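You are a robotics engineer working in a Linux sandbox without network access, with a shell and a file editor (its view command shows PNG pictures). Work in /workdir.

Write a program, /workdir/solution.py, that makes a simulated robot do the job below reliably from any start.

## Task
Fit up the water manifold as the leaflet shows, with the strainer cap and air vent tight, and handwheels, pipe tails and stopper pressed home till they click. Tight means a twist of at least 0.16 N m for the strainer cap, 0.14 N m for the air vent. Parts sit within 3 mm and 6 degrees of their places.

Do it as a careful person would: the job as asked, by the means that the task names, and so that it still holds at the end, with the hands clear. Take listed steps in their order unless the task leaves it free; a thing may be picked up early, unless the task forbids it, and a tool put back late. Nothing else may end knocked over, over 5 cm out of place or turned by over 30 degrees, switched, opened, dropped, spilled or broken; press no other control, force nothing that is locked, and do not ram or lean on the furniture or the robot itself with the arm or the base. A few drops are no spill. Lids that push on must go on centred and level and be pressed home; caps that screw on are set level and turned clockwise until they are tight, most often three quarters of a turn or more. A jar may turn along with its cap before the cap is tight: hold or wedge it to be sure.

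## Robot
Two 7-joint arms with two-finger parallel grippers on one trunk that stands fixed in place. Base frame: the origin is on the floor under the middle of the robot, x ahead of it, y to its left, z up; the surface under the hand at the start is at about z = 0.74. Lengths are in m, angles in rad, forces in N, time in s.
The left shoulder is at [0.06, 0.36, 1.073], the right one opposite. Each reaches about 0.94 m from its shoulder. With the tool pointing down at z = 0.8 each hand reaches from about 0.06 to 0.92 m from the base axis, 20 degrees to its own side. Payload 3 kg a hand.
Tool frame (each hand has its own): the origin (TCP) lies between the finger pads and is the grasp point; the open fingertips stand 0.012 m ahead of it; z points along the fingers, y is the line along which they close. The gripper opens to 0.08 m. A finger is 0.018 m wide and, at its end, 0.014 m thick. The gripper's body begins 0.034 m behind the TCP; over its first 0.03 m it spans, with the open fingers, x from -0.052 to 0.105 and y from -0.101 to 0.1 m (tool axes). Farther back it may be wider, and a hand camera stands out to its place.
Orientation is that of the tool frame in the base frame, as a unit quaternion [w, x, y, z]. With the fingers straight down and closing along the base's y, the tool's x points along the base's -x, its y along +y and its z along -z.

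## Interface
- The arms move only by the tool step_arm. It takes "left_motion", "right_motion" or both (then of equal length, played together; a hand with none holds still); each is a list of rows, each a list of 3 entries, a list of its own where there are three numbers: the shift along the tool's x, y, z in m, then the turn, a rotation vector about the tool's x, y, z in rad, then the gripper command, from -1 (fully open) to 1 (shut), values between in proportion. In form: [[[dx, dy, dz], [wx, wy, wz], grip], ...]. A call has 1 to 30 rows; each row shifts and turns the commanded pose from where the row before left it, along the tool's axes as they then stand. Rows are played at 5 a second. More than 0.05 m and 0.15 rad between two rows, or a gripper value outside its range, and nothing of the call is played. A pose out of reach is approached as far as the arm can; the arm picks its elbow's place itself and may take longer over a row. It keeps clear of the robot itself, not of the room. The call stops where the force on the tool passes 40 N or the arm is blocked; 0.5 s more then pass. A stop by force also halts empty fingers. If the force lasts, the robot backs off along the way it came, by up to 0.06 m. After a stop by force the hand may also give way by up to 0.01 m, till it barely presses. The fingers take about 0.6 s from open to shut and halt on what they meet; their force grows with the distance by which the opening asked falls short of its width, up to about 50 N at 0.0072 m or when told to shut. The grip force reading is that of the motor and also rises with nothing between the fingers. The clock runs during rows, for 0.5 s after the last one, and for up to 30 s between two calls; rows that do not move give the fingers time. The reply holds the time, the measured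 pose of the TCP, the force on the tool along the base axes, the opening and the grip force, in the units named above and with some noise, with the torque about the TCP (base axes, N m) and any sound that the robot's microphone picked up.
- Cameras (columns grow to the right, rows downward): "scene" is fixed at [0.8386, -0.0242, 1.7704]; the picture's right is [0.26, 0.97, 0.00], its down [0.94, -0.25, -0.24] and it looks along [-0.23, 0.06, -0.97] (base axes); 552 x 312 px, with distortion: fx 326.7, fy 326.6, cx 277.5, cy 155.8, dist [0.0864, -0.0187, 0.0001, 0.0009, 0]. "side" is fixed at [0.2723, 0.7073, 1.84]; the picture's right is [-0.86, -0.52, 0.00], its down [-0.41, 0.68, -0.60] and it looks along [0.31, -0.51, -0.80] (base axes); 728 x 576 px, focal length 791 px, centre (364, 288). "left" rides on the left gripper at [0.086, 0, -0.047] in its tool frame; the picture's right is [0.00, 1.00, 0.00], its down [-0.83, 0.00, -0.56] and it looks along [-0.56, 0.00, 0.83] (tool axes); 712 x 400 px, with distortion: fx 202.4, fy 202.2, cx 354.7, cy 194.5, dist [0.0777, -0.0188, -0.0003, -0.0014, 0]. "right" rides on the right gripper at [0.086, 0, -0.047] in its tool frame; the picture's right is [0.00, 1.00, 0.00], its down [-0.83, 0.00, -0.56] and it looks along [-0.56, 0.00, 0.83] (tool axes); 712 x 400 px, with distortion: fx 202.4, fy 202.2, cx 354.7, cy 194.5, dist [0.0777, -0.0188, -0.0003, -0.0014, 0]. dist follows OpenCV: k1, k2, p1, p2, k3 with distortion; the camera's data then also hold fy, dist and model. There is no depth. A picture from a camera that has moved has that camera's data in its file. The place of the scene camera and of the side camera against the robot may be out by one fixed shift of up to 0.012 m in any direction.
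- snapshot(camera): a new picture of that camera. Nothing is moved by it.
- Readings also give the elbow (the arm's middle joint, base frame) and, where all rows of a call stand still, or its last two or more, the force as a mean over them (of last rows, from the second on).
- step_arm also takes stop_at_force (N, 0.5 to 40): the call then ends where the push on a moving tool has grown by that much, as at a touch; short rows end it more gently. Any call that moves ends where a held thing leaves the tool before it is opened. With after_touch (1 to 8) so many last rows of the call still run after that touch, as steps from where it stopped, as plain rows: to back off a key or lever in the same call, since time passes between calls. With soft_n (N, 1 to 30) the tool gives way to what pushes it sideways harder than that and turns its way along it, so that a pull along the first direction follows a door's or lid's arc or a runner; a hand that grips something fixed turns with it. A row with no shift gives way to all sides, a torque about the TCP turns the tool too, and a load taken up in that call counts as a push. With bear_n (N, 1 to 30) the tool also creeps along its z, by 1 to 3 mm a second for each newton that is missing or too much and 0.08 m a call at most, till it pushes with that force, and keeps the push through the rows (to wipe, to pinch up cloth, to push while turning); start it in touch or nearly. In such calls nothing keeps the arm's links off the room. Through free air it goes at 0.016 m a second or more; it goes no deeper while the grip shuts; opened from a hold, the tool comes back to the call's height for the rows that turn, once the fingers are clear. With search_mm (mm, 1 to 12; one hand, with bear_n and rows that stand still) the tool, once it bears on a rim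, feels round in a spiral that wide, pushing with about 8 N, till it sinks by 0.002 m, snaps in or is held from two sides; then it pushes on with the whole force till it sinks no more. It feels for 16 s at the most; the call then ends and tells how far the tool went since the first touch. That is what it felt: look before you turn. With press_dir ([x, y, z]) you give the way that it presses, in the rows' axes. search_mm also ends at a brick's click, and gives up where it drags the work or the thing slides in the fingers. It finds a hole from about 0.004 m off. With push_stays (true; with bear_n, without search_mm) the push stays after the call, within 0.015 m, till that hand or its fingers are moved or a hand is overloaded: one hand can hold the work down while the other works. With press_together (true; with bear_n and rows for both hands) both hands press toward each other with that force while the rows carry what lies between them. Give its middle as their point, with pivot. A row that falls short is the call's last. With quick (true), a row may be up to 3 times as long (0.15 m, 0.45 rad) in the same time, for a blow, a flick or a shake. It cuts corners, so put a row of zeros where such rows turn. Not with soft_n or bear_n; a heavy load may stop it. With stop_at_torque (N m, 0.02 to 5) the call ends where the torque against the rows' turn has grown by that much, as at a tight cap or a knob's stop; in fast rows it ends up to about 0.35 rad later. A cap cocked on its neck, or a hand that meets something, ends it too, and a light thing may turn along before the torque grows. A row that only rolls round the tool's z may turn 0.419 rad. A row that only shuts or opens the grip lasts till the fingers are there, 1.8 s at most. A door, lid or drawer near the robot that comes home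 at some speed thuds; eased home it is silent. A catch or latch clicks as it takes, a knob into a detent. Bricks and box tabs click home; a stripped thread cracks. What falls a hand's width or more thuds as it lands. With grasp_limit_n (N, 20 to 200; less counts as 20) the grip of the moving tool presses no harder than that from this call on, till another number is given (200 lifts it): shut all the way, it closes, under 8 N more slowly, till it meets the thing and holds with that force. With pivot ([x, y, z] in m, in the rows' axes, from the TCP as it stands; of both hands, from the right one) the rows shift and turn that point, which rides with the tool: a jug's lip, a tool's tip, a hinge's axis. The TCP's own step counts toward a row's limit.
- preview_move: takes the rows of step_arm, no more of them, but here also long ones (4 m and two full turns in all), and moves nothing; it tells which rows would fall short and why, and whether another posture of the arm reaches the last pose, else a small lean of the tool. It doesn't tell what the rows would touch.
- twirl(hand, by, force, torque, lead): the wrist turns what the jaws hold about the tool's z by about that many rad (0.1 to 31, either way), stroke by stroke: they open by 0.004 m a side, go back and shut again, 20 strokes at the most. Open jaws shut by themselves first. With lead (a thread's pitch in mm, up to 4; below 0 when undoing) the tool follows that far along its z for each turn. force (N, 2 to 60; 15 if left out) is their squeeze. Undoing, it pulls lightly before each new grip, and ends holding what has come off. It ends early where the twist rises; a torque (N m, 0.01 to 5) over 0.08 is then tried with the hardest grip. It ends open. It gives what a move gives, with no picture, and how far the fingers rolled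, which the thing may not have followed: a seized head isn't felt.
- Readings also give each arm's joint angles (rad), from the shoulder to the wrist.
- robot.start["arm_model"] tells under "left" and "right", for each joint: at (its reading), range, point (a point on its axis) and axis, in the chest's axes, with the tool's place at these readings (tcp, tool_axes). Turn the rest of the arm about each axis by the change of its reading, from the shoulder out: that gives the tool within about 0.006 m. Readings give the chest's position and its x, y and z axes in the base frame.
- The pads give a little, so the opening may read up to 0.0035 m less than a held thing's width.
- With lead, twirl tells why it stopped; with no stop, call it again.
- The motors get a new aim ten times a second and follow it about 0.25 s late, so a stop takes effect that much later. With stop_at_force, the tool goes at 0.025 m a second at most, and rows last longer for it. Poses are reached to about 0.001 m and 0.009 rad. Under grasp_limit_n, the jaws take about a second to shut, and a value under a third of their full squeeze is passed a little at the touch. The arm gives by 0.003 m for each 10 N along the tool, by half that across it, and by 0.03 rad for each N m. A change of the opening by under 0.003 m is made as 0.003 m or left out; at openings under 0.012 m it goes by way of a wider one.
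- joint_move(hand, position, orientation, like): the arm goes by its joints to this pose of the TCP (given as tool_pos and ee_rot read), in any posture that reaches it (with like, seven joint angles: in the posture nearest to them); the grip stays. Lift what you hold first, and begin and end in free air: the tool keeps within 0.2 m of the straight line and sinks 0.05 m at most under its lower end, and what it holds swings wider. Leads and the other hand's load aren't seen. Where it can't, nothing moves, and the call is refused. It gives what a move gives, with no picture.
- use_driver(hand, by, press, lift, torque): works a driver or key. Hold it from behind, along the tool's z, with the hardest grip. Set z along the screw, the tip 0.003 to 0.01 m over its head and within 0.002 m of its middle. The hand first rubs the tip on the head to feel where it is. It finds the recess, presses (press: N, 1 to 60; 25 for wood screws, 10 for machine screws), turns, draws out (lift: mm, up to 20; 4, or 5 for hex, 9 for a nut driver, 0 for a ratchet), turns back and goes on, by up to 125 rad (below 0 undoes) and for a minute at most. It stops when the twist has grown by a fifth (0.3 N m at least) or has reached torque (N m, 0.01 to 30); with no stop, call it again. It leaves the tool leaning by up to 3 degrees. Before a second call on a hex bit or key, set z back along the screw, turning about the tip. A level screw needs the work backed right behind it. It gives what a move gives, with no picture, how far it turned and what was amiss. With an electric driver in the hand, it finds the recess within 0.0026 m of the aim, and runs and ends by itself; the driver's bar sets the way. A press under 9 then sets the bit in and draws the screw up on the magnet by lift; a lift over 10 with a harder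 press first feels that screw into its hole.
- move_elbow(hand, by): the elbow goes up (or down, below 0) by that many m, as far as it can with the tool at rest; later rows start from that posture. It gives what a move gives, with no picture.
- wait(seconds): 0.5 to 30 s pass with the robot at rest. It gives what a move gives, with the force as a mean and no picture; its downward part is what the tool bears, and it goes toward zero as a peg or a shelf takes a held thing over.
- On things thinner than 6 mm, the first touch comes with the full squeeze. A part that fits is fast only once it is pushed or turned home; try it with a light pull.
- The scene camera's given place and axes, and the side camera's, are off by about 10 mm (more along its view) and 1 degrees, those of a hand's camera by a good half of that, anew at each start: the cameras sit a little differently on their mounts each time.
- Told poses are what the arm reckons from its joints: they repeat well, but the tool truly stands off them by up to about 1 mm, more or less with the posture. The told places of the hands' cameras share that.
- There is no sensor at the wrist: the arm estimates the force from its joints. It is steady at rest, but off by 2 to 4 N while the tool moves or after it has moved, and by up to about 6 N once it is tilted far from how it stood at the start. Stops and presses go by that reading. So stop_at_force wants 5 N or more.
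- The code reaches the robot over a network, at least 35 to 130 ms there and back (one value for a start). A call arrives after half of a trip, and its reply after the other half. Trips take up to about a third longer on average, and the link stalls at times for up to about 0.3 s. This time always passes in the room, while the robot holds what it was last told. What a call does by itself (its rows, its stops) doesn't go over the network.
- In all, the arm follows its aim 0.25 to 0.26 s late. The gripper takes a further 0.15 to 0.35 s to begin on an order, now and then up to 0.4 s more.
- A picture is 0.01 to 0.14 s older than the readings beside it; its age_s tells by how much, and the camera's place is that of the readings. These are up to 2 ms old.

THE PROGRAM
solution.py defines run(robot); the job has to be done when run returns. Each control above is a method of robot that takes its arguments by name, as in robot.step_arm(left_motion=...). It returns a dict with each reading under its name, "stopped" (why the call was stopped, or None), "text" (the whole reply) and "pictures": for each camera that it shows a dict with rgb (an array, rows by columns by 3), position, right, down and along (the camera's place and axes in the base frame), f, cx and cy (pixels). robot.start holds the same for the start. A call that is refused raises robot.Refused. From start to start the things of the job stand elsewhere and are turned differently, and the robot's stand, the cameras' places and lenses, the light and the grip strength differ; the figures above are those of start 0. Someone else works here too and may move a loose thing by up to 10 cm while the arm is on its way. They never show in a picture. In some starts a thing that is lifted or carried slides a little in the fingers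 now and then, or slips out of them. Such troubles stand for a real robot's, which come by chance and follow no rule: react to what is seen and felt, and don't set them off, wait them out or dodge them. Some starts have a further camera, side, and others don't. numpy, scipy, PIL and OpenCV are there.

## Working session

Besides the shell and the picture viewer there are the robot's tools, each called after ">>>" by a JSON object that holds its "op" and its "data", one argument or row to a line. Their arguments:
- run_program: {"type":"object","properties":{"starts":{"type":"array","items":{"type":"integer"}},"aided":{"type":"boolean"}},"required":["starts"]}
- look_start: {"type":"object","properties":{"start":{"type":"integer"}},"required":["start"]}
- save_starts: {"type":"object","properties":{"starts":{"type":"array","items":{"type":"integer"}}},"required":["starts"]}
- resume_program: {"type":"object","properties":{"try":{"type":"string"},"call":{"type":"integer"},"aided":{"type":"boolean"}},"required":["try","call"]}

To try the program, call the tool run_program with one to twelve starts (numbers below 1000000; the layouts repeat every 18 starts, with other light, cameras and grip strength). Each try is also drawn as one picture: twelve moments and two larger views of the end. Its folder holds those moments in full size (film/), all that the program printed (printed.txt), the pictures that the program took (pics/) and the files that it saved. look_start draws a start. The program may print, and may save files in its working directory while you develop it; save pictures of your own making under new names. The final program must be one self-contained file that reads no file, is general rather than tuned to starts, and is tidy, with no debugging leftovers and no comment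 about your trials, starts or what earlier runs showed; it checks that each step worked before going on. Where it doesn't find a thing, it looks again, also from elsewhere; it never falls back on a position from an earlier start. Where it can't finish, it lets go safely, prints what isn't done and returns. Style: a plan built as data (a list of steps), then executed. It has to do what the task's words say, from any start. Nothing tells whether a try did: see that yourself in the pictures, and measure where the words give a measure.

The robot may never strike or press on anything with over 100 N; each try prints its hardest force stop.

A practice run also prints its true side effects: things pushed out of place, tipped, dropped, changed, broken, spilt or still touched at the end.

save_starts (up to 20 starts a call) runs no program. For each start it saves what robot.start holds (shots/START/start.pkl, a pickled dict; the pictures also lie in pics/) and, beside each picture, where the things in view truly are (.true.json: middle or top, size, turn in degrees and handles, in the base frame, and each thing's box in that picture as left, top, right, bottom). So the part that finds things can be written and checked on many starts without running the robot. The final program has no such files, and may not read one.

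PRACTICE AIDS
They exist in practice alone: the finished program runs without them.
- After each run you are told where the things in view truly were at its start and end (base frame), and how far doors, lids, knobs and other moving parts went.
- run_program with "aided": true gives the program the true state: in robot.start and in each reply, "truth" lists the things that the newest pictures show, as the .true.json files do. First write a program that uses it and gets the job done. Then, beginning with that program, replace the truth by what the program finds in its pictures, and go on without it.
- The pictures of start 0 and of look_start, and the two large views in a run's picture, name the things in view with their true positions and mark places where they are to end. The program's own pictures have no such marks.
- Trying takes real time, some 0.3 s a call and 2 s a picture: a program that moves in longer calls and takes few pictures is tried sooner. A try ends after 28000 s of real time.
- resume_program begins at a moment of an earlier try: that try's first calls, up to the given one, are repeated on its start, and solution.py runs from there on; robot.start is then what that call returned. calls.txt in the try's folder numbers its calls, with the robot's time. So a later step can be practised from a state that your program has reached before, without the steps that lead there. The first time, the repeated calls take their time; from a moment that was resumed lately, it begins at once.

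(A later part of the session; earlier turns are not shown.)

```bash
cd /workdir && cat src/g_job.py | sed -n 1,400p
```

```text
# ---------------------------------------------------------------- the plan

@dataclass(frozen=True)
class Step:
    """Fit a part to a seat, whose mouth is given in the manifold's axes.

    means: "lower", "screw" or "press". entered, home: how far its foot lies under the mouth
    once it has found the seat, and at the end. twist: what counts as tight.
    """
    part: str
    mouth: np.ndarray
    means: str
    entered: float
    home: float
    twist: float = 0.0


def leaflet_plan():
    colours = ("blue", "green", "yellow", "black")
    return [
        Step("strainer", POT, "lower", 40 * MM, 40 * MM),
        Step("strainer cap", POT, "screw", 3 * MM, 8 * MM, twist=0.16),
        Step("air vent", STUD, "screw", 4 * MM, 10 * MM, twist=0.14),
        *(Step(f"{colour} handwheel", spindle, "press", 9 * MM, 10.5 * MM) for colour, spindle in zip(colours, SPINDLES)),
        Step("stopper", OUTLETS[3], "press", 19 * MM, 20.5 * MM),
        *(Step(f"{colour} pipe tail", outlet, "press", 19 * MM, 20.5 * MM) for colour, outlet in zip(colours[:3], OUTLETS)),
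    ]


# Where the left hand looks from (x, y, z, yaw, pitch); the right hand mirrors them.
SURVEY = [(0.55, 0.42, 0.95, 0, -30), (0.70, 0.42, 0.95, 0, -5), (0.68, 0.32, 0.95, 70, -20), (0.68, 0.22, 0.95, -80, -15),
          (0.68, 0.06, 0.95, 0, 0), (0.55, 0.10, 0.95, -40, -25), (0.55, 0.20, 0.93, 60, 10)]
SECOND_SURVEY = [(0.50, 0.30, 0.95, -70, -20), (0.78, 0.40, 0.96, -20, 0), (0.72, 0.45, 0.95, 90, -10), (0.72, 0.15, 0.96, -140, -10),
                 (0.60, 0.0, 0.95, 30, -15)]
PARK = (0.45, 0.50, 1.05, 0, 0)
HOVER = 0.06
YAWS = range(0, 360, 10)


# ---------------------------------------------------------------- choosing grips

@dataclass
class Grip:
    cost: float
    arm: Arm
    tool: Pose
    width: float
    opening: float


def cheapest(options):
    best = min(options, key=lambda option: option[0] if isinstance(option, tuple) else option.cost, default=None)
    return best if best and (best[0] if isinstance(best, tuple) else best.cost) < math.inf else None


def pinch(shape, hold):
    """The width at which the pads meet a part that sits so in the tool, or None if they would meet it badly."""
    if abs(hold.axis[1]) > 0.9:
        return shape.length
    heights = np.arange(0.5 * MM, shape.length, MM)
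    local = hold @ (heights[:, None] * UP)
    radii = shape.radii(heights)[(abs(local[:, 0]) < 9 * MM) & (local[:, 2] > -8 * MM) & (local[:, 2] < 11 * MM)]
    if np.sum(radii > radii.max(initial=0) - 0.6 * MM) < 6 or gap(hand_boxes(2 * radii.max() + 2 * MM), hold @ shape.skin) < -0.6 * MM:
        return None
    return 2 * radii.max()


def spun(pose, angle, about):
    spin = turn(UP * angle)
    return Pose(about + spin @ (pose.place - about), spin @ pose.axes)


def upright(pose):
    return pose.axis[2] > 0.95


def lying(pose):
    return abs(pose.axis[2]) < 0.9


class Planner:
    """Works out where the tools can go, given what is known about the table."""

    def __init__(self, scene, arms):
        self.scene, self.arms = scene, arms

    def headroom(self, tool, opening):
        corners = tool @ box_points(hand_boxes(opening))
        return np.min(corners[:, 2] - self.scene.ground(corners))

    def room(self, tool, width, obstacles):
        """The cost of tight room round a tool that holds this width, and the opening that suits it."""
        local = tool.inverse() @ obstacles
        options = []
        for spare in (8 * MM, 5 * MM, 3 * MM):
            opening = min(0.08, width + 2 * spare)
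            clear = min(gap(hand_boxes(opening), local), gap(hand_boxes(width), local))
            if clear > MM:
                options.append((2 * MM / min(clear, spare) + MM / clear, opening))
            if clear > 8 * MM:
                break
        return min(options, default=(math.inf, None))

    def tools_for(self, part, heights, pitches, yaws):
        """Tool poses whose fingers close across the part at these heights, each with its pitch and the width that they meet."""
        for height, pitch in itertools.product(heights, pitches):
            point, width = part.pose @ (UP * height), None
            for yaw in yaws:
                axes = tool_axes(yaw, pitch)
                if not lying(part.pose):
                    axes = turn(np.cross(UP, part.pose.axis * np.sign(part.pose.axis[2]))) @ axes
                tool = Pose(point, axes)
                back = max(0.0, 1.5 * MM - self.headroom(tool, 2 * part.shape.radius + 0.01)) / -tool.axis[2]
                tool = tool.shifted(-back * tool.axis)
                if width is None or back > 0:
                    width = pinch(part.shape, tool.inverse() @ part.pose)
                if width and back < 9 * MM:
                    yield tool, pitch, width, back

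    def grips(self, part, heights, pitches, yaws=YAWS):
        obstacles = self.scene.obstacles(part)
        obstacles = obstacles[np.linalg.norm(obstacles - part.middle(), axis=1) < 0.3]
        for tool, pitch, width, back in self.tools_for(part, heights, pitches, yaws):
            strains = [(arm.strain(tool) + arm.strain(tool.shifted(HOVER * UP)) / 4, arm) for arm in self.arms]
            if min(strain for strain, _ in strains) < math.inf:
                tight, opening = self.room(tool, width, obstacles)
                for strain, arm in strains:
                    if strain + tight < math.inf:
                        away = 0.1 * angle_between(arm.pose, tool) + 0.3 * np.linalg.norm(arm.pose.place - tool.place)
                        yield Grip(strain + tight + away + abs(pitch) / 20 + back / (6 * MM), arm, tool, width, opening)

    def placing(self, arm, part, hold, width, target, turns=YAWS):
        """The best tool pose that puts the held part at the target, spun any way: (cost, tool, opening)."""
        obstacles = self.scene.obstacles(part)
        obstacles = obstacles[np.linalg.norm(obstacles - target.place, axis=1) < 0.3]
        options = []
        for angle in np.radians(turns):
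            tool = spun(target @ hold.inverse(), angle, part.middle(target))
            strain = arm.strain(tool) + arm.strain(tool.shifted(HOVER * UP)) / 4
            if strain < math.inf and self.headroom(tool, width + 0.01) > 0.5 * MM:
                tight, opening = self.room(tool, width, obstacles)
                options.append((strain + tight + 0.1 * angle_between(arm.pose, tool), tool, opening))
        return cheapest(options)

    def seat(self, step):
        return standing(self.scene.manifold @ (step.mouth - UP * step.home))

    def fitting_grip(self, part, step):
        """A grip with which one arm can take the standing part and fit it, too."""
        best = {}
        for pitch in (0,) if step.means == "screw" else (0, 10, 20, 30):
            for grip in self.grips(part, [part.shape.grip], [pitch]):
                best[grip.arm, pitch] = min(best.get((grip.arm, pitch), grip), grip, key=lambda each: each.cost)
        options = []
        for grip in best.values():
            placing = self.placing(grip.arm, part, grip.tool.inverse() @ part.pose, grip.width, self.seat(step))
            if placing:
                options.append(replace(grip, cost=grip.cost + placing[0]))
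        return cheapest(options)

    def fitting_cost(self, arm, part, step):
        """How well this arm could fit the part if it stood within easy reach."""
        costs = [math.inf]
        for pitch in (0,) if step.means == "screw" else (0, 10, 20, 30):
            hold = Pose(UP * part.shape.grip, tool_axes(0, pitch)).inverse()
            placing = self.placing(arm, part, hold, 2 * part.shape.radius, self.seat(step), YAWS[::2])
            costs += [placing[0] + pitch / 20] if placing else []
        return min(costs)

    def giving_grip(self, part):
        """A grip near the foot that leaves the top to the other hand."""
        if not lying(part.pose):
            return cheapest(self.grips(part, [part.shape.give - 3.5 * MM], [0]))
        x, y, rise = part.pose.axis
        yaw, pitch = math.degrees(math.atan2(y, x)), math.degrees(math.asin(rise))
        return cheapest(self.grips(part, [part.shape.give, part.shape.give - 4 * MM], [pitch, pitch + 10, pitch + 20], [yaw]))

    def any_grip(self, part):
        shape = part.shape
        if not lying(part.pose):
            heights = [shape.grip, shape.grip + 3 * MM] if upright(part.pose) else [shape.give - 3.5 * MM, shape.give + 6 * MM]
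            return cheapest(self.grips(part, heights, (0, 10, 20, 30, 40)))
        yaw = math.degrees(math.atan2(part.pose.axis[1], part.pose.axis[0]))
        across = self.grips(part, np.linspace(4 * MM, shape.length - 4 * MM, 7), (-20, -10, 0, 10, 20, 30, 40), [yaw, yaw + 180])
        ends = self.grips(part, [shape.length / 2] if shape.length < 0.065 else [], (-20, 0, 20, 35), [yaw + 90, yaw - 90])
        return cheapest([*across, *(replace(grip, cost=grip.cost + 2) for grip in ends)])

    def resting(self, arm, axis, next_arm):
        """Where the held part is put down with this axis so that the next arm can take it: (cost, tool, opening)."""
        part = arm.held
        spots, room = self.scene.free_spots(part)
        cost = 0.06 / np.minimum(room, 0.09) + np.linalg.norm(spots - arm.pose.place, axis=1)
        for each in (arm, next_arm):
            far = np.linalg.norm((spots - each.shoulder)[:, :2], axis=1)
            cost += 30 * np.maximum(0, far - 0.72) + 10 * np.maximum(0, 0.45 - far)
        options = []
        for index in np.argsort(cost)[:60:4]:
            foot = (spots[index] - axis * part.shape.length / 2) * [1, 1, 0] + UP * (spots[index][2] + part.shape.lowest(axis[2]))
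            target, turns = along(foot, axis), YAWS[::2]
            if lying(target):
                ahead = spots[index] - next_arm.shoulder
                turns = np.degrees(math.atan2(ahead[1], ahead[0]) - math.atan2(axis[1], axis[0]) + next_arm.side * np.arange(-2.4, 1.2, 0.3))
            placing = self.placing(arm, part, arm.hold, arm.width, target, turns)
            if placing:
                options.append((placing[0] + cost[index],) + placing[1:])
        return cheapest(options)

    def handing(self, giver, taker):
        """Where the two tools meet to pass the held part: (cost, giver's tool, the taker's tool in the part's axes, opening)."""
        part, shape = giver.held, giver.held.shape
        giving = giver.hold.inverse() @ box_points(hand_boxes(giver.width), 4 * MM)
        across = giver.hold.inverse().axes[:, 1]
        takes = []
        for yaw in math.degrees(math.atan2(across[1], across[0])) + np.arange(0, 360, 90):
            for height in max(shape.grip, shape.give + 0.02) + np.arange(0, 12, 1.5) * MM:
                take = Pose(UP * height, tool_axes(yaw))
                width = pinch(shape, take.inverse())
                if width and min(gap(hand_boxes(width + extra), take.inverse() @ giving) for extra in (0, 0.008, 0.016)) > 1.5 * MM:
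                    takes.append((take, width))
                    break
        obstacles, options = self.scene.obstacles(part), []
        for rise, angle in itertools.product(np.radians((0, 15, 30, 45, 60)), np.radians(range(0, 360, 30))):
            axes = along(UP, np.array([0, taker.side * math.cos(rise), math.sin(rise)])).axes @ turn(UP * angle)
            for (take, width), height in itertools.product(takes, (0.88, 0.92, 0.96, 1.0)):
                pose = Pose(np.array([0.53, 0, height]), axes)
                tools = (giver, pose @ giver.hold.inverse()), (taker, pose @ take)
                cost = sum(arm.strain(tool) + (1 + tool.axis[2]) ** 2 for arm, tool in tools) + 8 * (height - 0.88)
                options.append((cost, tools, take, width))
        for cost, tools, take, width in sorted(options, key=lambda option: option[0]):
            if cost < math.inf and all(gap(hand_boxes(0.06), each.inverse() @ obstacles) > 0.02 and self.headroom(each, 0.06) > 0.03
                                       for _, tool in tools for each in (tool, tool.shifted(-HOVER * tool.axis))):
                return tools[0][1], take, width
        raise Trouble(f"there is no way to pass the {part.name} to the other hand")

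    def route(self, arm, end, obstacles):
        """Poses that lead up, across as low as is clear, and down to the end."""
        start, boxes = arm.pose, hand_boxes(arm.opening)
        if arm.held:
            load = arm.hold @ arm.held.shape.skin
            boxes = np.vstack([boxes, [[load.min(0), load.max(0)]]])
        corners = box_points(boxes)
        for height in np.arange(max(start.place[2], end.place[2]), 1.2, 0.015):
            first, last = (pose.shifted(UP * (height - pose.place[2])) for pose in (start, end))
            across = arm.path(first, last)
            if all(gap(boxes, pose.inverse() @ obstacles) > 0.014 and (pose @ corners)[:, 2].min() > BOARD_TOP + 0.014
                   for pose in [first] + across + arm.path(first, last, 0.015)):
                climb = arm.path(start, first) if height > start.place[2] + MM else []
                return climb + across + (arm.path(last, end) if height > end.place[2] + MM else [])
        raise Trouble(f"the {arm.hand} hand has no clear way to its next pose")


# ---------------------------------------------------------------- doing the job

class Fitter:
    def __init__(self, robot):
        self.rig = Rig(robot)
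        self.arms = [Arm(self.rig, hand) for hand in HANDS]
        self.scene = Scene(make_parts())
        self.planner = Planner(self.scene, self.arms)
        self.parts = {part.name: part for part in self.scene.parts}
        self.first_manifold = None

    def other(self, arm):
        return self.arms[arm is self.arms[0]]

    # ---- moving

    @staticmethod
    def station(arm, x, y, z, yaw, pitch):
        return Pose(np.array([x, arm.side * y, z]), tool_axes(arm.side * yaw, pitch))

    def travel(self, arm, end):
        """Takes the tool to a pose in free air, over whatever is in between."""
        for attempt in range(3):
            if self.scene.manifold is None:
                stopped = arm.play(arm.path(arm.pose, end))
            else:
                stopped = arm.play(self.planner.route(arm, end, self.scene.obstacles(arm.held)))
            if np.linalg.norm(arm.pose.place - end.place) < 6 * MM and angle_between(arm.pose, end) < 0.03:
                return
            self.rig.call("move_elbow", hand=arm.hand, by=0.3)
        raise Trouble(f"the {arm.hand} hand did not get to its pose: {stopped}")

    def park(self, arm):
        home = self.station(arm, *PARK)
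        if np.linalg.norm(arm.pose.place - home.place) > 0.02:
            self.travel(arm, home)
            self.rig.call("move_elbow", hand=arm.hand, by=0.3)

    def alone(self, arm):
        self.park(self.other(arm))

    # ---- looking

    def tour(self, stations):
        views = []
        for arm in self.arms:
            self.alone(arm)
            arm.open(0.08)
            for station in stations:
                self.travel(arm, self.station(arm, *station))
                views.append(arm.look())
        return views

    def start(self):
        views = self.tour(SURVEY)
        cameras = [arm.camera for arm in self.arms]
        balance(views, cameras)
        calibrate(views, cameras)
        self.survey(views)
        self.first_manifold = self.scene.manifold

    def survey(self, views=None):
        """Reads the whole table afresh, from further places too if something is missing."""
        views = views or self.tour(SURVEY)
        self.scene.read(views)
        if not all(part.pose for part in self.scene.parts):
            more = self.tour(SECOND_SURVEY)
            self.scene.read(more + views)

    def circle_round(self, arm, point, count):
        """Pictures of a point from other sides."""
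        views, obstacles = [], self.scene.obstacles(arm.held)
        facing = math.degrees(math.atan2(-arm.pose.axes[1, 0], -arm.pose.axes[0, 0]))
        for swing in (70, -70, 140, -140, 35, -35, 0):
            tools = [Pose(point + UP * height - level(math.radians(facing + swing)) * back, tool_axes(facing + swing, pitch))
                     for back, pitch in ((0, 0), (0.06, 10), (0.12, 25)) for height in (0.11, 0.15)]
            tool = next((tool for tool in tools if arm.strain(tool) < 2 and gap(hand_boxes(0.08), tool.inverse() @ obstacles) > 0.02), None)
            if tool and len(views) < count:
                self.travel(arm, tool)
                views.append(arm.look())
        return views

    def confirm(self, arm, part):
        """Measures the part from close by; tells whether it is still about where it was."""
        before = part.pose
        views = [arm.look()]
        if lying(before):
            views += self.circle_round(arm, part.middle(), 1)
        for more in (0, 2):
            views += self.circle_round(arm, part.middle(before), more)
            pose = self.scene.settle(part, before, views, (8, 4, 2))
            if likeness(part, pose, views)[0] > FOUND:
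                part.pose = pose
                break
        else:
            self.scene.find([part], views, np.linalg.norm((FLOOR_PLAN - before.place)[..., :2], axis=2) < 0.16)
        return part.pose and np.linalg.norm(part.middle() - part.middle(before)) < 6 * MM and part.pose.axis @ before.axis > 0.98

    def measure_hold(self, arm, view):
        """Measures how the part sits in the fingers, in case it has slid."""
        part, tool = arm.held, Pose(view.tool_place, view.tool_axes)
        expected = tool @ arm.hold
        pivot = UP * (arm.hold.inverse().place[2])
        steady = Pose(*refine([view], part.probes, expected.place, expected.axes,
                              freedom((1.0, 0.6, 0.4), (0.3, 1.5, 0.3), tool.axes), (5, 3, 2), pivot))
        shifts = grid(np.arange(-6, 7, 2) * MM, [0.0], np.arange(-6, 15, 2) * MM).reshape(-1, 3) @ tool.axes.T
        rough = []
        for lean in np.radians(np.arange(-24, 25, 4)):
            pose = tool @ Pose(np.zeros(3), turn([0, lean, 0])) @ arm.hold
            score = likeness(part, pose, [view], shifts) - 0.1 * abs(lean) - 5 * np.linalg.norm(shifts, axis=1)
            rough.append((score.max(), pose.shifted(shifts[score.argmax()])))
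        slid = max(rough, key=lambda each: each[0])[1]
        slid = Pose(*refine([view], part.probes, slid.place, slid.axes, freedom((2, 0.6, 3), (0.3, 4, 0.3), tool.axes), (4, 3, 2), pivot))
        scores = [likeness(part, pose, [view])[0] for pose in (steady, slid)]
        arm.hold = tool.inverse() @ (slid if scores[1] > scores[0] + 0.08 else steady)
        return max(scores)

    def measure_manifold(self, arm, view):
        """The manifold as this view has it; it is looked for afresh if it is not where it was."""
        for attempt in range(2):
            known = self.scene.manifold
            seen = Pose(*refine([view], manifold_probes, known.place, known.axes, freedom((4, 4, 0.5), (0.15, 0.15, 2)), (9, 5, 3, 2)))
            if fit_score([view], manifold_probes, seen) > 0.35:
                self.scene.move_manifold(seen)
                return seen
            here = arm.pose
            self.scene.move_manifold(find_manifold([view] + self.circle_round(arm, known.place + 0.1 * UP, 3)))
            if np.linalg.norm(self.scene.manifold.place - known.place) > 0.01:
                break
            self.travel(arm, here)
            view = arm.look()
        raise Trouble("the manifold is not where it was")

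    # ---- handling

    def take(self, grip, part):
        arm = grip.arm
        self.travel(arm, grip.tool.shifted(HOVER / 2 * UP))
        arm.open(grip.opening)
        stopped = arm.line(grip.tool, stop_at_force=9)
        if stopped and np.linalg.norm(arm.pose.place - grip.tool.place) > 2.5 * MM:
            raise Trouble(f"the fingers met something on the way down to the {part.name}")
        if not arm.shut(grip.width):
            raise Trouble(f"the fingers shut at {arm.opening / MM:.0f} mm on the {part.name}")
        hold = arm.pose.inverse() @ part.pose
        if abs(hold.axis[1]) < 0.9:
            point = hold @ (UP * hold.inverse().place[2])
```

```bash
cd /workdir && cat src/g_job.py | sed -n 400,900p; cat dev/hooks.py
```

```text
            point = hold @ (UP * hold.inverse().place[2])
            axes = turn(np.cross(hold.axis, unit(hold.axis * [1, 0, 1]))) @ hold.axes
            hold = Pose(point * [1, 0, 1] - axes[:, 2] * hold.inverse().place[2], axes)
        arm.held, arm.hold, arm.width, part.pose = part, hold, grip.width, None
        arm.shift(0.03 * UP)
        self.measure_hold(arm, arm.look())

    def put_down(self, arm, axis, next_arm):
        part = arm.held
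        resting = self.planner.resting(arm, axis, next_arm)
        if not resting:
            raise Trouble(f"there is no room to put the {part.name} down")
        _, tool, opening = resting
        target = tool @ arm.hold
        self.travel(arm, tool.shifted(0.025 * UP))
        self.measure_hold(arm, arm.look())
        tool = self.aligned(arm, target)
        arm.line(tool.shifted(0.008 * UP))
        arm.line(tool.shifted(-0.006 * UP), stride=0.003, stop_at_force=5)
        arm.open(opening)
        part.pose = target
        arm.shift(HOVER * UP)

    @staticmethod
    def aligned(arm, target):
        """The tool pose, turned as little as may be from the present one, that brings the held part's foot and axis to the target's."""
        now = arm.pose @ arm.hold
        swing = np.cross(now.axis, target.axis)
        return Pose(target.place, turn(unit(swing) * math.asin(np.linalg.norm(swing))) @ now.axes) @ arm.hold.inverse()

    def hand_over(self, giver):
        """Passes the held part to the other hand, which takes it by the top."""
        part, taker = giver.held, self.other(giver)
        tool, take, width = self.planner.handing(giver, taker)
        self.travel(giver, tool)
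        self.measure_hold(giver, giver.look())
        taker.open(width + 0.016)
        meeting = giver.pose @ giver.hold @ take
        self.travel(taker, meeting.shifted(-0.14 * meeting.axis))
        taker.line(meeting.shifted(-0.035 * meeting.axis))
        views = [giver.look(), taker.look()]
        pose = giver.pose @ giver.hold
        pose = Pose(*refine(views, part.probes, pose.place, pose.axes, freedom((2, 2, 2), (2, 2, 2)), (6, 3, 2), UP * part.shape.length / 2))
        giver.rest()
        if taker.line(pose @ take, stop_at_force=10) or not taker.shut(width):
            taker.open(width + 0.016)
            taker.shift(-0.14 * taker.pose.axis)
            raise Trouble(f"the {taker.hand} hand did not get hold of the {part.name}")
        taker.held, taker.hold, taker.width = part, take.inverse(), width
        giver.open(giver.width + 0.014)
        giver.shift(-0.1 * giver.pose.axis)
        self.park(giver)
        self.measure_hold(taker, taker.look())
        return taker

    def fetch(self, step):
        """Ends with the part upright in a hand that can fit it, and returns that arm."""
        part, planner, fresh = self.parts[step.part], self.planner, False
        for _ in range(14):
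            if part.pose is None:
                self.survey()
                if part.pose is None:
                    raise Trouble(f"the {part.name} is nowhere to be seen")
            ready = planner.fitting_grip(part, step) if upright(part.pose) else planner.giving_grip(part)
            grip = ready or planner.any_grip(part)
            if not grip:
                raise Trouble(f"the fingers cannot get at the {part.name}")
            arm = grip.arm
            self.alone(arm)
            if fresh is not arm:
                arm.open(0.08)
                self.travel(arm, grip.tool.shifted(HOVER * UP))
                fresh = self.confirm(arm, part) and arm
                continue
            axis, fresh = part.pose.axis, False
            fitter = min(self.arms, key=lambda each: planner.fitting_cost(each, part, step))
            self.take(grip, part)
            if ready and axis[2] > 0.95:
                return arm
            if ready:
                self.put_down(self.hand_over(arm), UP, fitter)
            elif abs(axis[2]) > 0.9:
                self.put_down(arm, UP * np.sign(axis[2]), fitter if axis[2] > 0 else arm)
            else:
                self.put_down(arm, axis, arm)
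        raise Trouble(f"the {part.name} could not be brought into a hand")

    # ---- fitting

    def depth(self, arm, mouth):
        return mouth[2] - (arm.pose @ arm.hold).place[2]

    def insert(self, arm, step):
        """Lowers the held part into its seat, feeling for it if it lands on the rim; returns the mouth and the opening to let go with."""
        part = arm.held
        for attempt in range(4):
            placing = self.planner.placing(arm, part, arm.hold, arm.width, self.planner.seat(step))
            if not placing:
                raise Trouble(f"the hand has no room to fit the {part.name}")
            _, tool, opening = placing
            self.travel(arm, tool.shifted(UP * (step.home + 0.016)))
            view = arm.look()
            self.measure_hold(arm, view)
            mouth = self.measure_manifold(arm, view) @ step.mouth
            tool = self.aligned(arm, standing(mouth))
            if angle_between(tool, arm.pose) > 0.06 or np.linalg.norm((tool.place - arm.pose.place)[:2]) > 0.008:
                continue
            arm.line(tool.shifted(6 * MM * UP))
            arm.line(tool.shifted(2 * MM * UP))
            arm.line(tool.shifted(-UP * (step.home + 2 * MM)), stride=0.003, stop_at_force=6)
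            if self.depth(arm, mouth) < min(step.entered / 2, step.entered - 1.5 * MM):
                arm.rest(bear_n=8, search_mm=3, press_dir=(-UP @ arm.pose.axes).tolist())
                if step.entered > 0.01:
                    arm.shift(-UP * max(MM, step.home + 2 * MM - self.depth(arm, mouth)), stride=0.003, stop_at_force=6)
            if self.depth(arm, mouth) > step.entered - (3 * MM if step.entered > 0.005 else 1.5 * MM):
                return mouth, opening
            arm.shift(UP * (max(0.0, self.depth(arm, mouth)) + 0.016))
        raise Trouble(f"the {part.name} did not find its seat")

    def press_home(self, arm, step, mouth):
        """Presses till it clicks; a light pull then has to meet a hold."""
        for force in (25, 36):
            heard = len(self.rig.sounds)
            arm.shift(-UP * (0.014 + max(0.0, step.home - self.depth(arm, mouth))), stride=0.002, stop_at_force=force)
            if any("snap" in sound or "click" in sound for sound in self.rig.sounds[heard:]):
                return
        raise Trouble(f"the {arm.held.name} did not click")

    def screw_tight(self, arm, step):
        """Turns the part clockwise till the twist rises well over what counts as tight."""
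        part = arm.held
        part.pose, arm.held = arm.pose @ arm.hold, None
        for _ in range(5):
            reply = self.rig.call("twirl", hand=arm.hand, by=31, force=20, torque=2 * step.twist, lead=1.5)
            arm.grip = 1 - arm.opening / 0.04
            if reply["stopped"]:
                break
        if "torque" not in (reply["stopped"] or ""):
            raise Trouble(f"the {part.name} did not come tight: {reply['stopped']}")

    def draw_near(self, step):
        """Slides the manifold a little toward an arm if neither can reach a screwed seat from straight above."""
        seat = self.scene.manifold @ step.mouth
        arm = min(self.arms, key=lambda each: np.linalg.norm((seat - each.shoulder)[:2]))
        toward = (arm.shoulder - seat) * [1, 1, 0]
        moved = np.linalg.norm(self.scene.manifold.place - self.first_manifold.place)
        distance = min(np.linalg.norm(toward) - 0.775, 0.04 - moved)
        if distance < 0.012:
            return
        options = []
        handle = Part("outlet", Turned([(0, 12.5, 16, 12.5, "brass")]), "brass")
        for outlet in OUTLETS:
            handle.pose = standing(self.scene.manifold @ (outlet - 0.016 * UP))
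            obstacles = self.scene.obstacles()
            obstacles = obstacles[np.linalg.norm((obstacles - handle.pose.place)[:, :2], axis=1) > 0.014]
            for tool, pitch, width, _ in self.planner.tools_for(handle, [0.016], (0, 10, 20), YAWS):
                tight, opening = self.planner.room(tool, width, obstacles)
                options += [Grip(each.strain(tool) + tight + pitch / 20 + 5 * np.linalg.norm(outlet - step.mouth), each, tool, width, opening)
                            for each in self.arms]
        grip = cheapest(options)
        if not grip:
            raise Trouble("the manifold is out of reach")
        arm, held = grip.arm, self.scene.manifold.inverse() @ grip.tool
        self.alone(arm)
        arm.open(grip.opening)
        self.travel(arm, grip.tool.shifted(0.04 * UP))
        tool = self.measure_manifold(arm, arm.look()) @ held
        if arm.line(tool, stop_at_force=9) or not arm.shut(grip.width):
            raise Trouble("the fingers did not get hold of the manifold")
        arm.shift(unit(toward) * distance, stride=0.005, stop_at_force=30)
        self.scene.move_manifold(self.scene.manifold.shifted(arm.pose.place - tool.place))
        arm.open(grip.opening)
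        arm.shift(HOVER * UP)
        self.measure_manifold(arm, arm.look())

    def check_seated(self, arm, step):
        """Looks whether the part sits at its place on the manifold."""
        part, views = self.parts[step.part], [arm.look()]
        for more in (0, 2):
            views += self.circle_round(arm, self.planner.seat(step).place + UP * part.shape.length, more)
            self.measure_manifold(arm, views[-1])
            seat = self.planner.seat(step)
            seen = Pose(*refine(views, part.probes, seat.place, seat.axes, freedom((0.5, 0.5, 4), (1, 1, 0)), (6, 3, 2)))
            score = likeness(part, seen, views)[0]
            if score > 0.15 and np.linalg.norm(seen.place - seat.place) < 2.5 * MM:
                part.pose, part.fitted = seat, True
                return
        raise Trouble(f"the {part.name} is not seen at its place")

    def fit(self, step):
        if step.means == "screw":
            self.draw_near(step)
        arm = self.fetch(step)
        part = arm.held
        mouth, opening = self.insert(arm, step)
        if step.means == "press":
            self.press_home(arm, step, mouth)
        elif step.means == "screw":
            self.screw_tight(arm, step)
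        arm.open(opening)
        part.pose = self.planner.seat(step)
        arm.shift(0.05 * UP)
        arm.open(0.08)
        self.check_seated(arm, step)

    def let_go(self):
        """Puts down what the hands hold and lifts them clear."""
        for arm in self.arms:
            try:
                if arm.held:
                    arm.shift(0.03 * UP)
                    self.alone(arm)
                    axis = (arm.pose @ arm.hold).axis
                    self.put_down(arm, UP * np.sign(axis[2]) if abs(axis[2]) > 0.9 else unit(axis * [1, 1, 0]), arm)
                elif arm.pose.place[2] < 0.9:
                    arm.open(arm.opening + 0.008)
                    arm.shift(0.05 * UP)
            except Trouble as trouble:
                print(f"While letting go: {trouble}.")


def run(robot):
    fitter, plan = Fitter(robot), leaflet_plan()
    fitter.start()
    for step in plan:
        for attempt in range(3):
            try:
                fitter.fit(step)
                break
            except Trouble as trouble:
                print(f"Fitting the {step.part}: {trouble}.")
                fitter.let_go()
                fitter.survey()
        else:
            break
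    for arm in fitter.arms:
        fitter.park(arm)
    missing = [step.part for step in plan if not fitter.parts[step.part].fitted]
    print("Not done: " + ", ".join(missing) + "." if missing else "The manifold is fitted up.")


# ======== development hooks (not part of the final program)
import pickle as _pk, time as _time, traceback as _tb
np.set_printoptions(precision=2, suppress=True, linewidth=220)
_G = dict(n=0, calls=0, depth=0, truth=None, fitter=None)
def _log(*a): print(f"[{_G['calls']}|{_G['fitter'].rig.reply['time'] if _G['fitter'] else 0:.0f}]" + ' ' * _G['depth'], *a)
def _ps(p): return 'None' if p is None else f"{p.place*1e3} z{p.axis}"
def _tool(p): return f"{np.round(p.place*1e3,1)} yaw {math.degrees(math.atan2(-p.axes[1,0],-p.axes[0,0])):.0f} tilt {math.degrees(math.acos(np.clip(-p.axes[2,2],-1,1))):.1f}"
_call = Rig.call
def _c(self, control, **k):
    _G['calls'] += 1
    r = _call(self, control, **k)
    h = k.get('hand') or ('left' if 'left_motion' in k else 'right')
    opts = {a: b for a, b in k.items() if 'motion' not in a and a not in ('hand', 'press_dir')}
    t = [l[:150] for l in r['text'].split('\n') if not l.startswith(('left_', 'right_', 'chest', 'time')) and 'joints allow' not in l]
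    t = [l.split(':')[0] + ' FORCE' if 'force on the tool changed by as much' in l else l for l in t]
    if (opts or t) and not (control == 'move_elbow'):
        _log('  .', control, h, opts, np.array(r[h + '_tool_pos']) * 1e3, 'F', r[h + '_contact_force'], 'o', r[h + '_opening'], t)
    return r
Rig.call = _c
class _Spy:
    def __init__(s, robot): s.robot = robot; s.start = robot.start; s.Refused = robot.Refused
    def __getattr__(s, n): return getattr(s.robot, n)
    def snapshot(s, **k):
        r = s.robot.snapshot(**k); _G['calls'] += 1; _G['truth'] = r.get('truth'); _G['pic'] = r['pictures'][k['camera']]
        return r
_look = Arm.look
def _l(self):
    v = _look(self); v.n = _G['n']; _G['n'] += 1
    p = dict(_G['pic']); p['jpg'] = cv2.imencode('.png', p.pop('rgb'))[1]
    sc = _G['fitter'].scene
    _pk.dump(dict(pic=p, hand=self.hand, opening=v.opening, cam=dict(self.camera.__dict__), truth=_G['truth'], call=_G['calls'], reading=(v.reading.place, v.reading.axes),
                  held=self.held and (self.held.name, self.hold.place, self.hold.axes), manifold=sc.manifold and (sc.manifold.place, sc.manifold.axes),
                  parts={q.name: (q.pose.place, q.pose.axes) for q in sc.parts if q.pose}), open(f'w{v.n:03d}.pkl', 'wb'))
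    return v
Arm.look = _l
def _true(part, c):
    kind = 'handwheel' if 'wheel' in part.name else 'pipe tail' if 'tail' in part.name else 'blanking stopper' if 'stopper' in part.name else part.name
    T = [t for t in _G['truth'] or [] if t['name'] == kind]
    if not T: return ''
    t = min(T, key=lambda t: np.linalg.norm(c - t['centre'])); return f"| vs truth {(c - t['centre']) * 1e3} tilt {t['tilt']}"
def _wrap(cls, name, before=None, after=None):
    f = getattr(cls, name)
    def g(self, *a, **k):
        if before: _log(name, before(self, *a, **k))
        _G['depth'] += 1
        try: r = f(self, *a, **k)
        finally: _G['depth'] -= 1
        if after: _log(name, '->', after(r, self, *a, **k))
        return r
    setattr(cls, name, g)
_wrap(Fitter, 'fit', lambda s, st: '==================== ' + st.part)
_wrap(Fitter, 'survey', lambda s, *a: '', lambda r, s, *a: f"manifold {_ps(s.scene.manifold)} " + '; '.join(f"{p.name} {None if p.pose is None else np.round(p.middle()*1e3).tolist()}" for p in s.scene.loose()))
_wrap(Fitter, 'confirm', None, lambda r, s, arm, p: f"w{_G['n']-1} {r} {_ps(p.pose)} {_true(p, p.middle()) if p.pose else ''}")
_wrap(Fitter, 'take', lambda s, g, p: f"{g.arm.hand} {p.name} {_tool(g.tool)} cost {g.cost:.1f} w {g.width*1e3:.0f}/{g.opening*1e3:.0f}")
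_wrap(Fitter, 'put_down', lambda s, arm, axis, nxt: f"{arm.hand} {axis} for {nxt.hand}")
_wrap(Fitter, 'hand_over', lambda s, g: g.hand)
_wrap(Planner, 'handing', None, lambda r, s, *a: f"{_tool(r[0])} take {_tool(r[1])}")
_wrap(Fitter, 'measure_hold', None, lambda r, s, arm, v: f"w{v.n} {r:.2f} hold {_ps(arm.hold)} {_true(arm.held, arm.held.middle(Pose(v.tool_place, v.tool_axes) @ arm.hold))}")
_wrap(Fitter, 'measure_manifold', None, lambda r, s, arm, v: f"w{v.n} {fit_score([v], manifold_probes, r):.2f} {r.place*1e3} yaw {math.degrees(math.atan2(r.axes[1,0], r.axes[0,0])):.2f} off {arm.offset*1e3}")
_wrap(Fitter, 'depth', None, lambda r, s, arm, m: f"{r*1e3:.1f} lateral {((arm.pose @ arm.hold).place - m)[:2]*1e3} {_tool(arm.pose)}")
_wrap(Fitter, 'check_seated', None, lambda r, s, arm, st: f"w{_G['n']-1} {_true(s.parts[st.part], s.parts[st.part].middle())}")
_init = Fitter.__init__
def _i(self, robot): _init(self, robot); _G['fitter'] = self
Fitter.__init__ = _i
_run = run
def run(robot):
    import sys, io
    out = sys.stdout
    class Tee:
        def write(s, t): f.write(t); f.flush()
        def flush(s): pass
    f = open('log.txt', 'w'); sys.stdout = Tee()
    try: _run(_Spy(robot))
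    except Exception: print(_tb.format_exc())
    finally: sys.stdout = out; f.close()
    print('\n'.join([l.rstrip()[:160] for l in open('log.txt') if not l.startswith('[')][-8:]))
```

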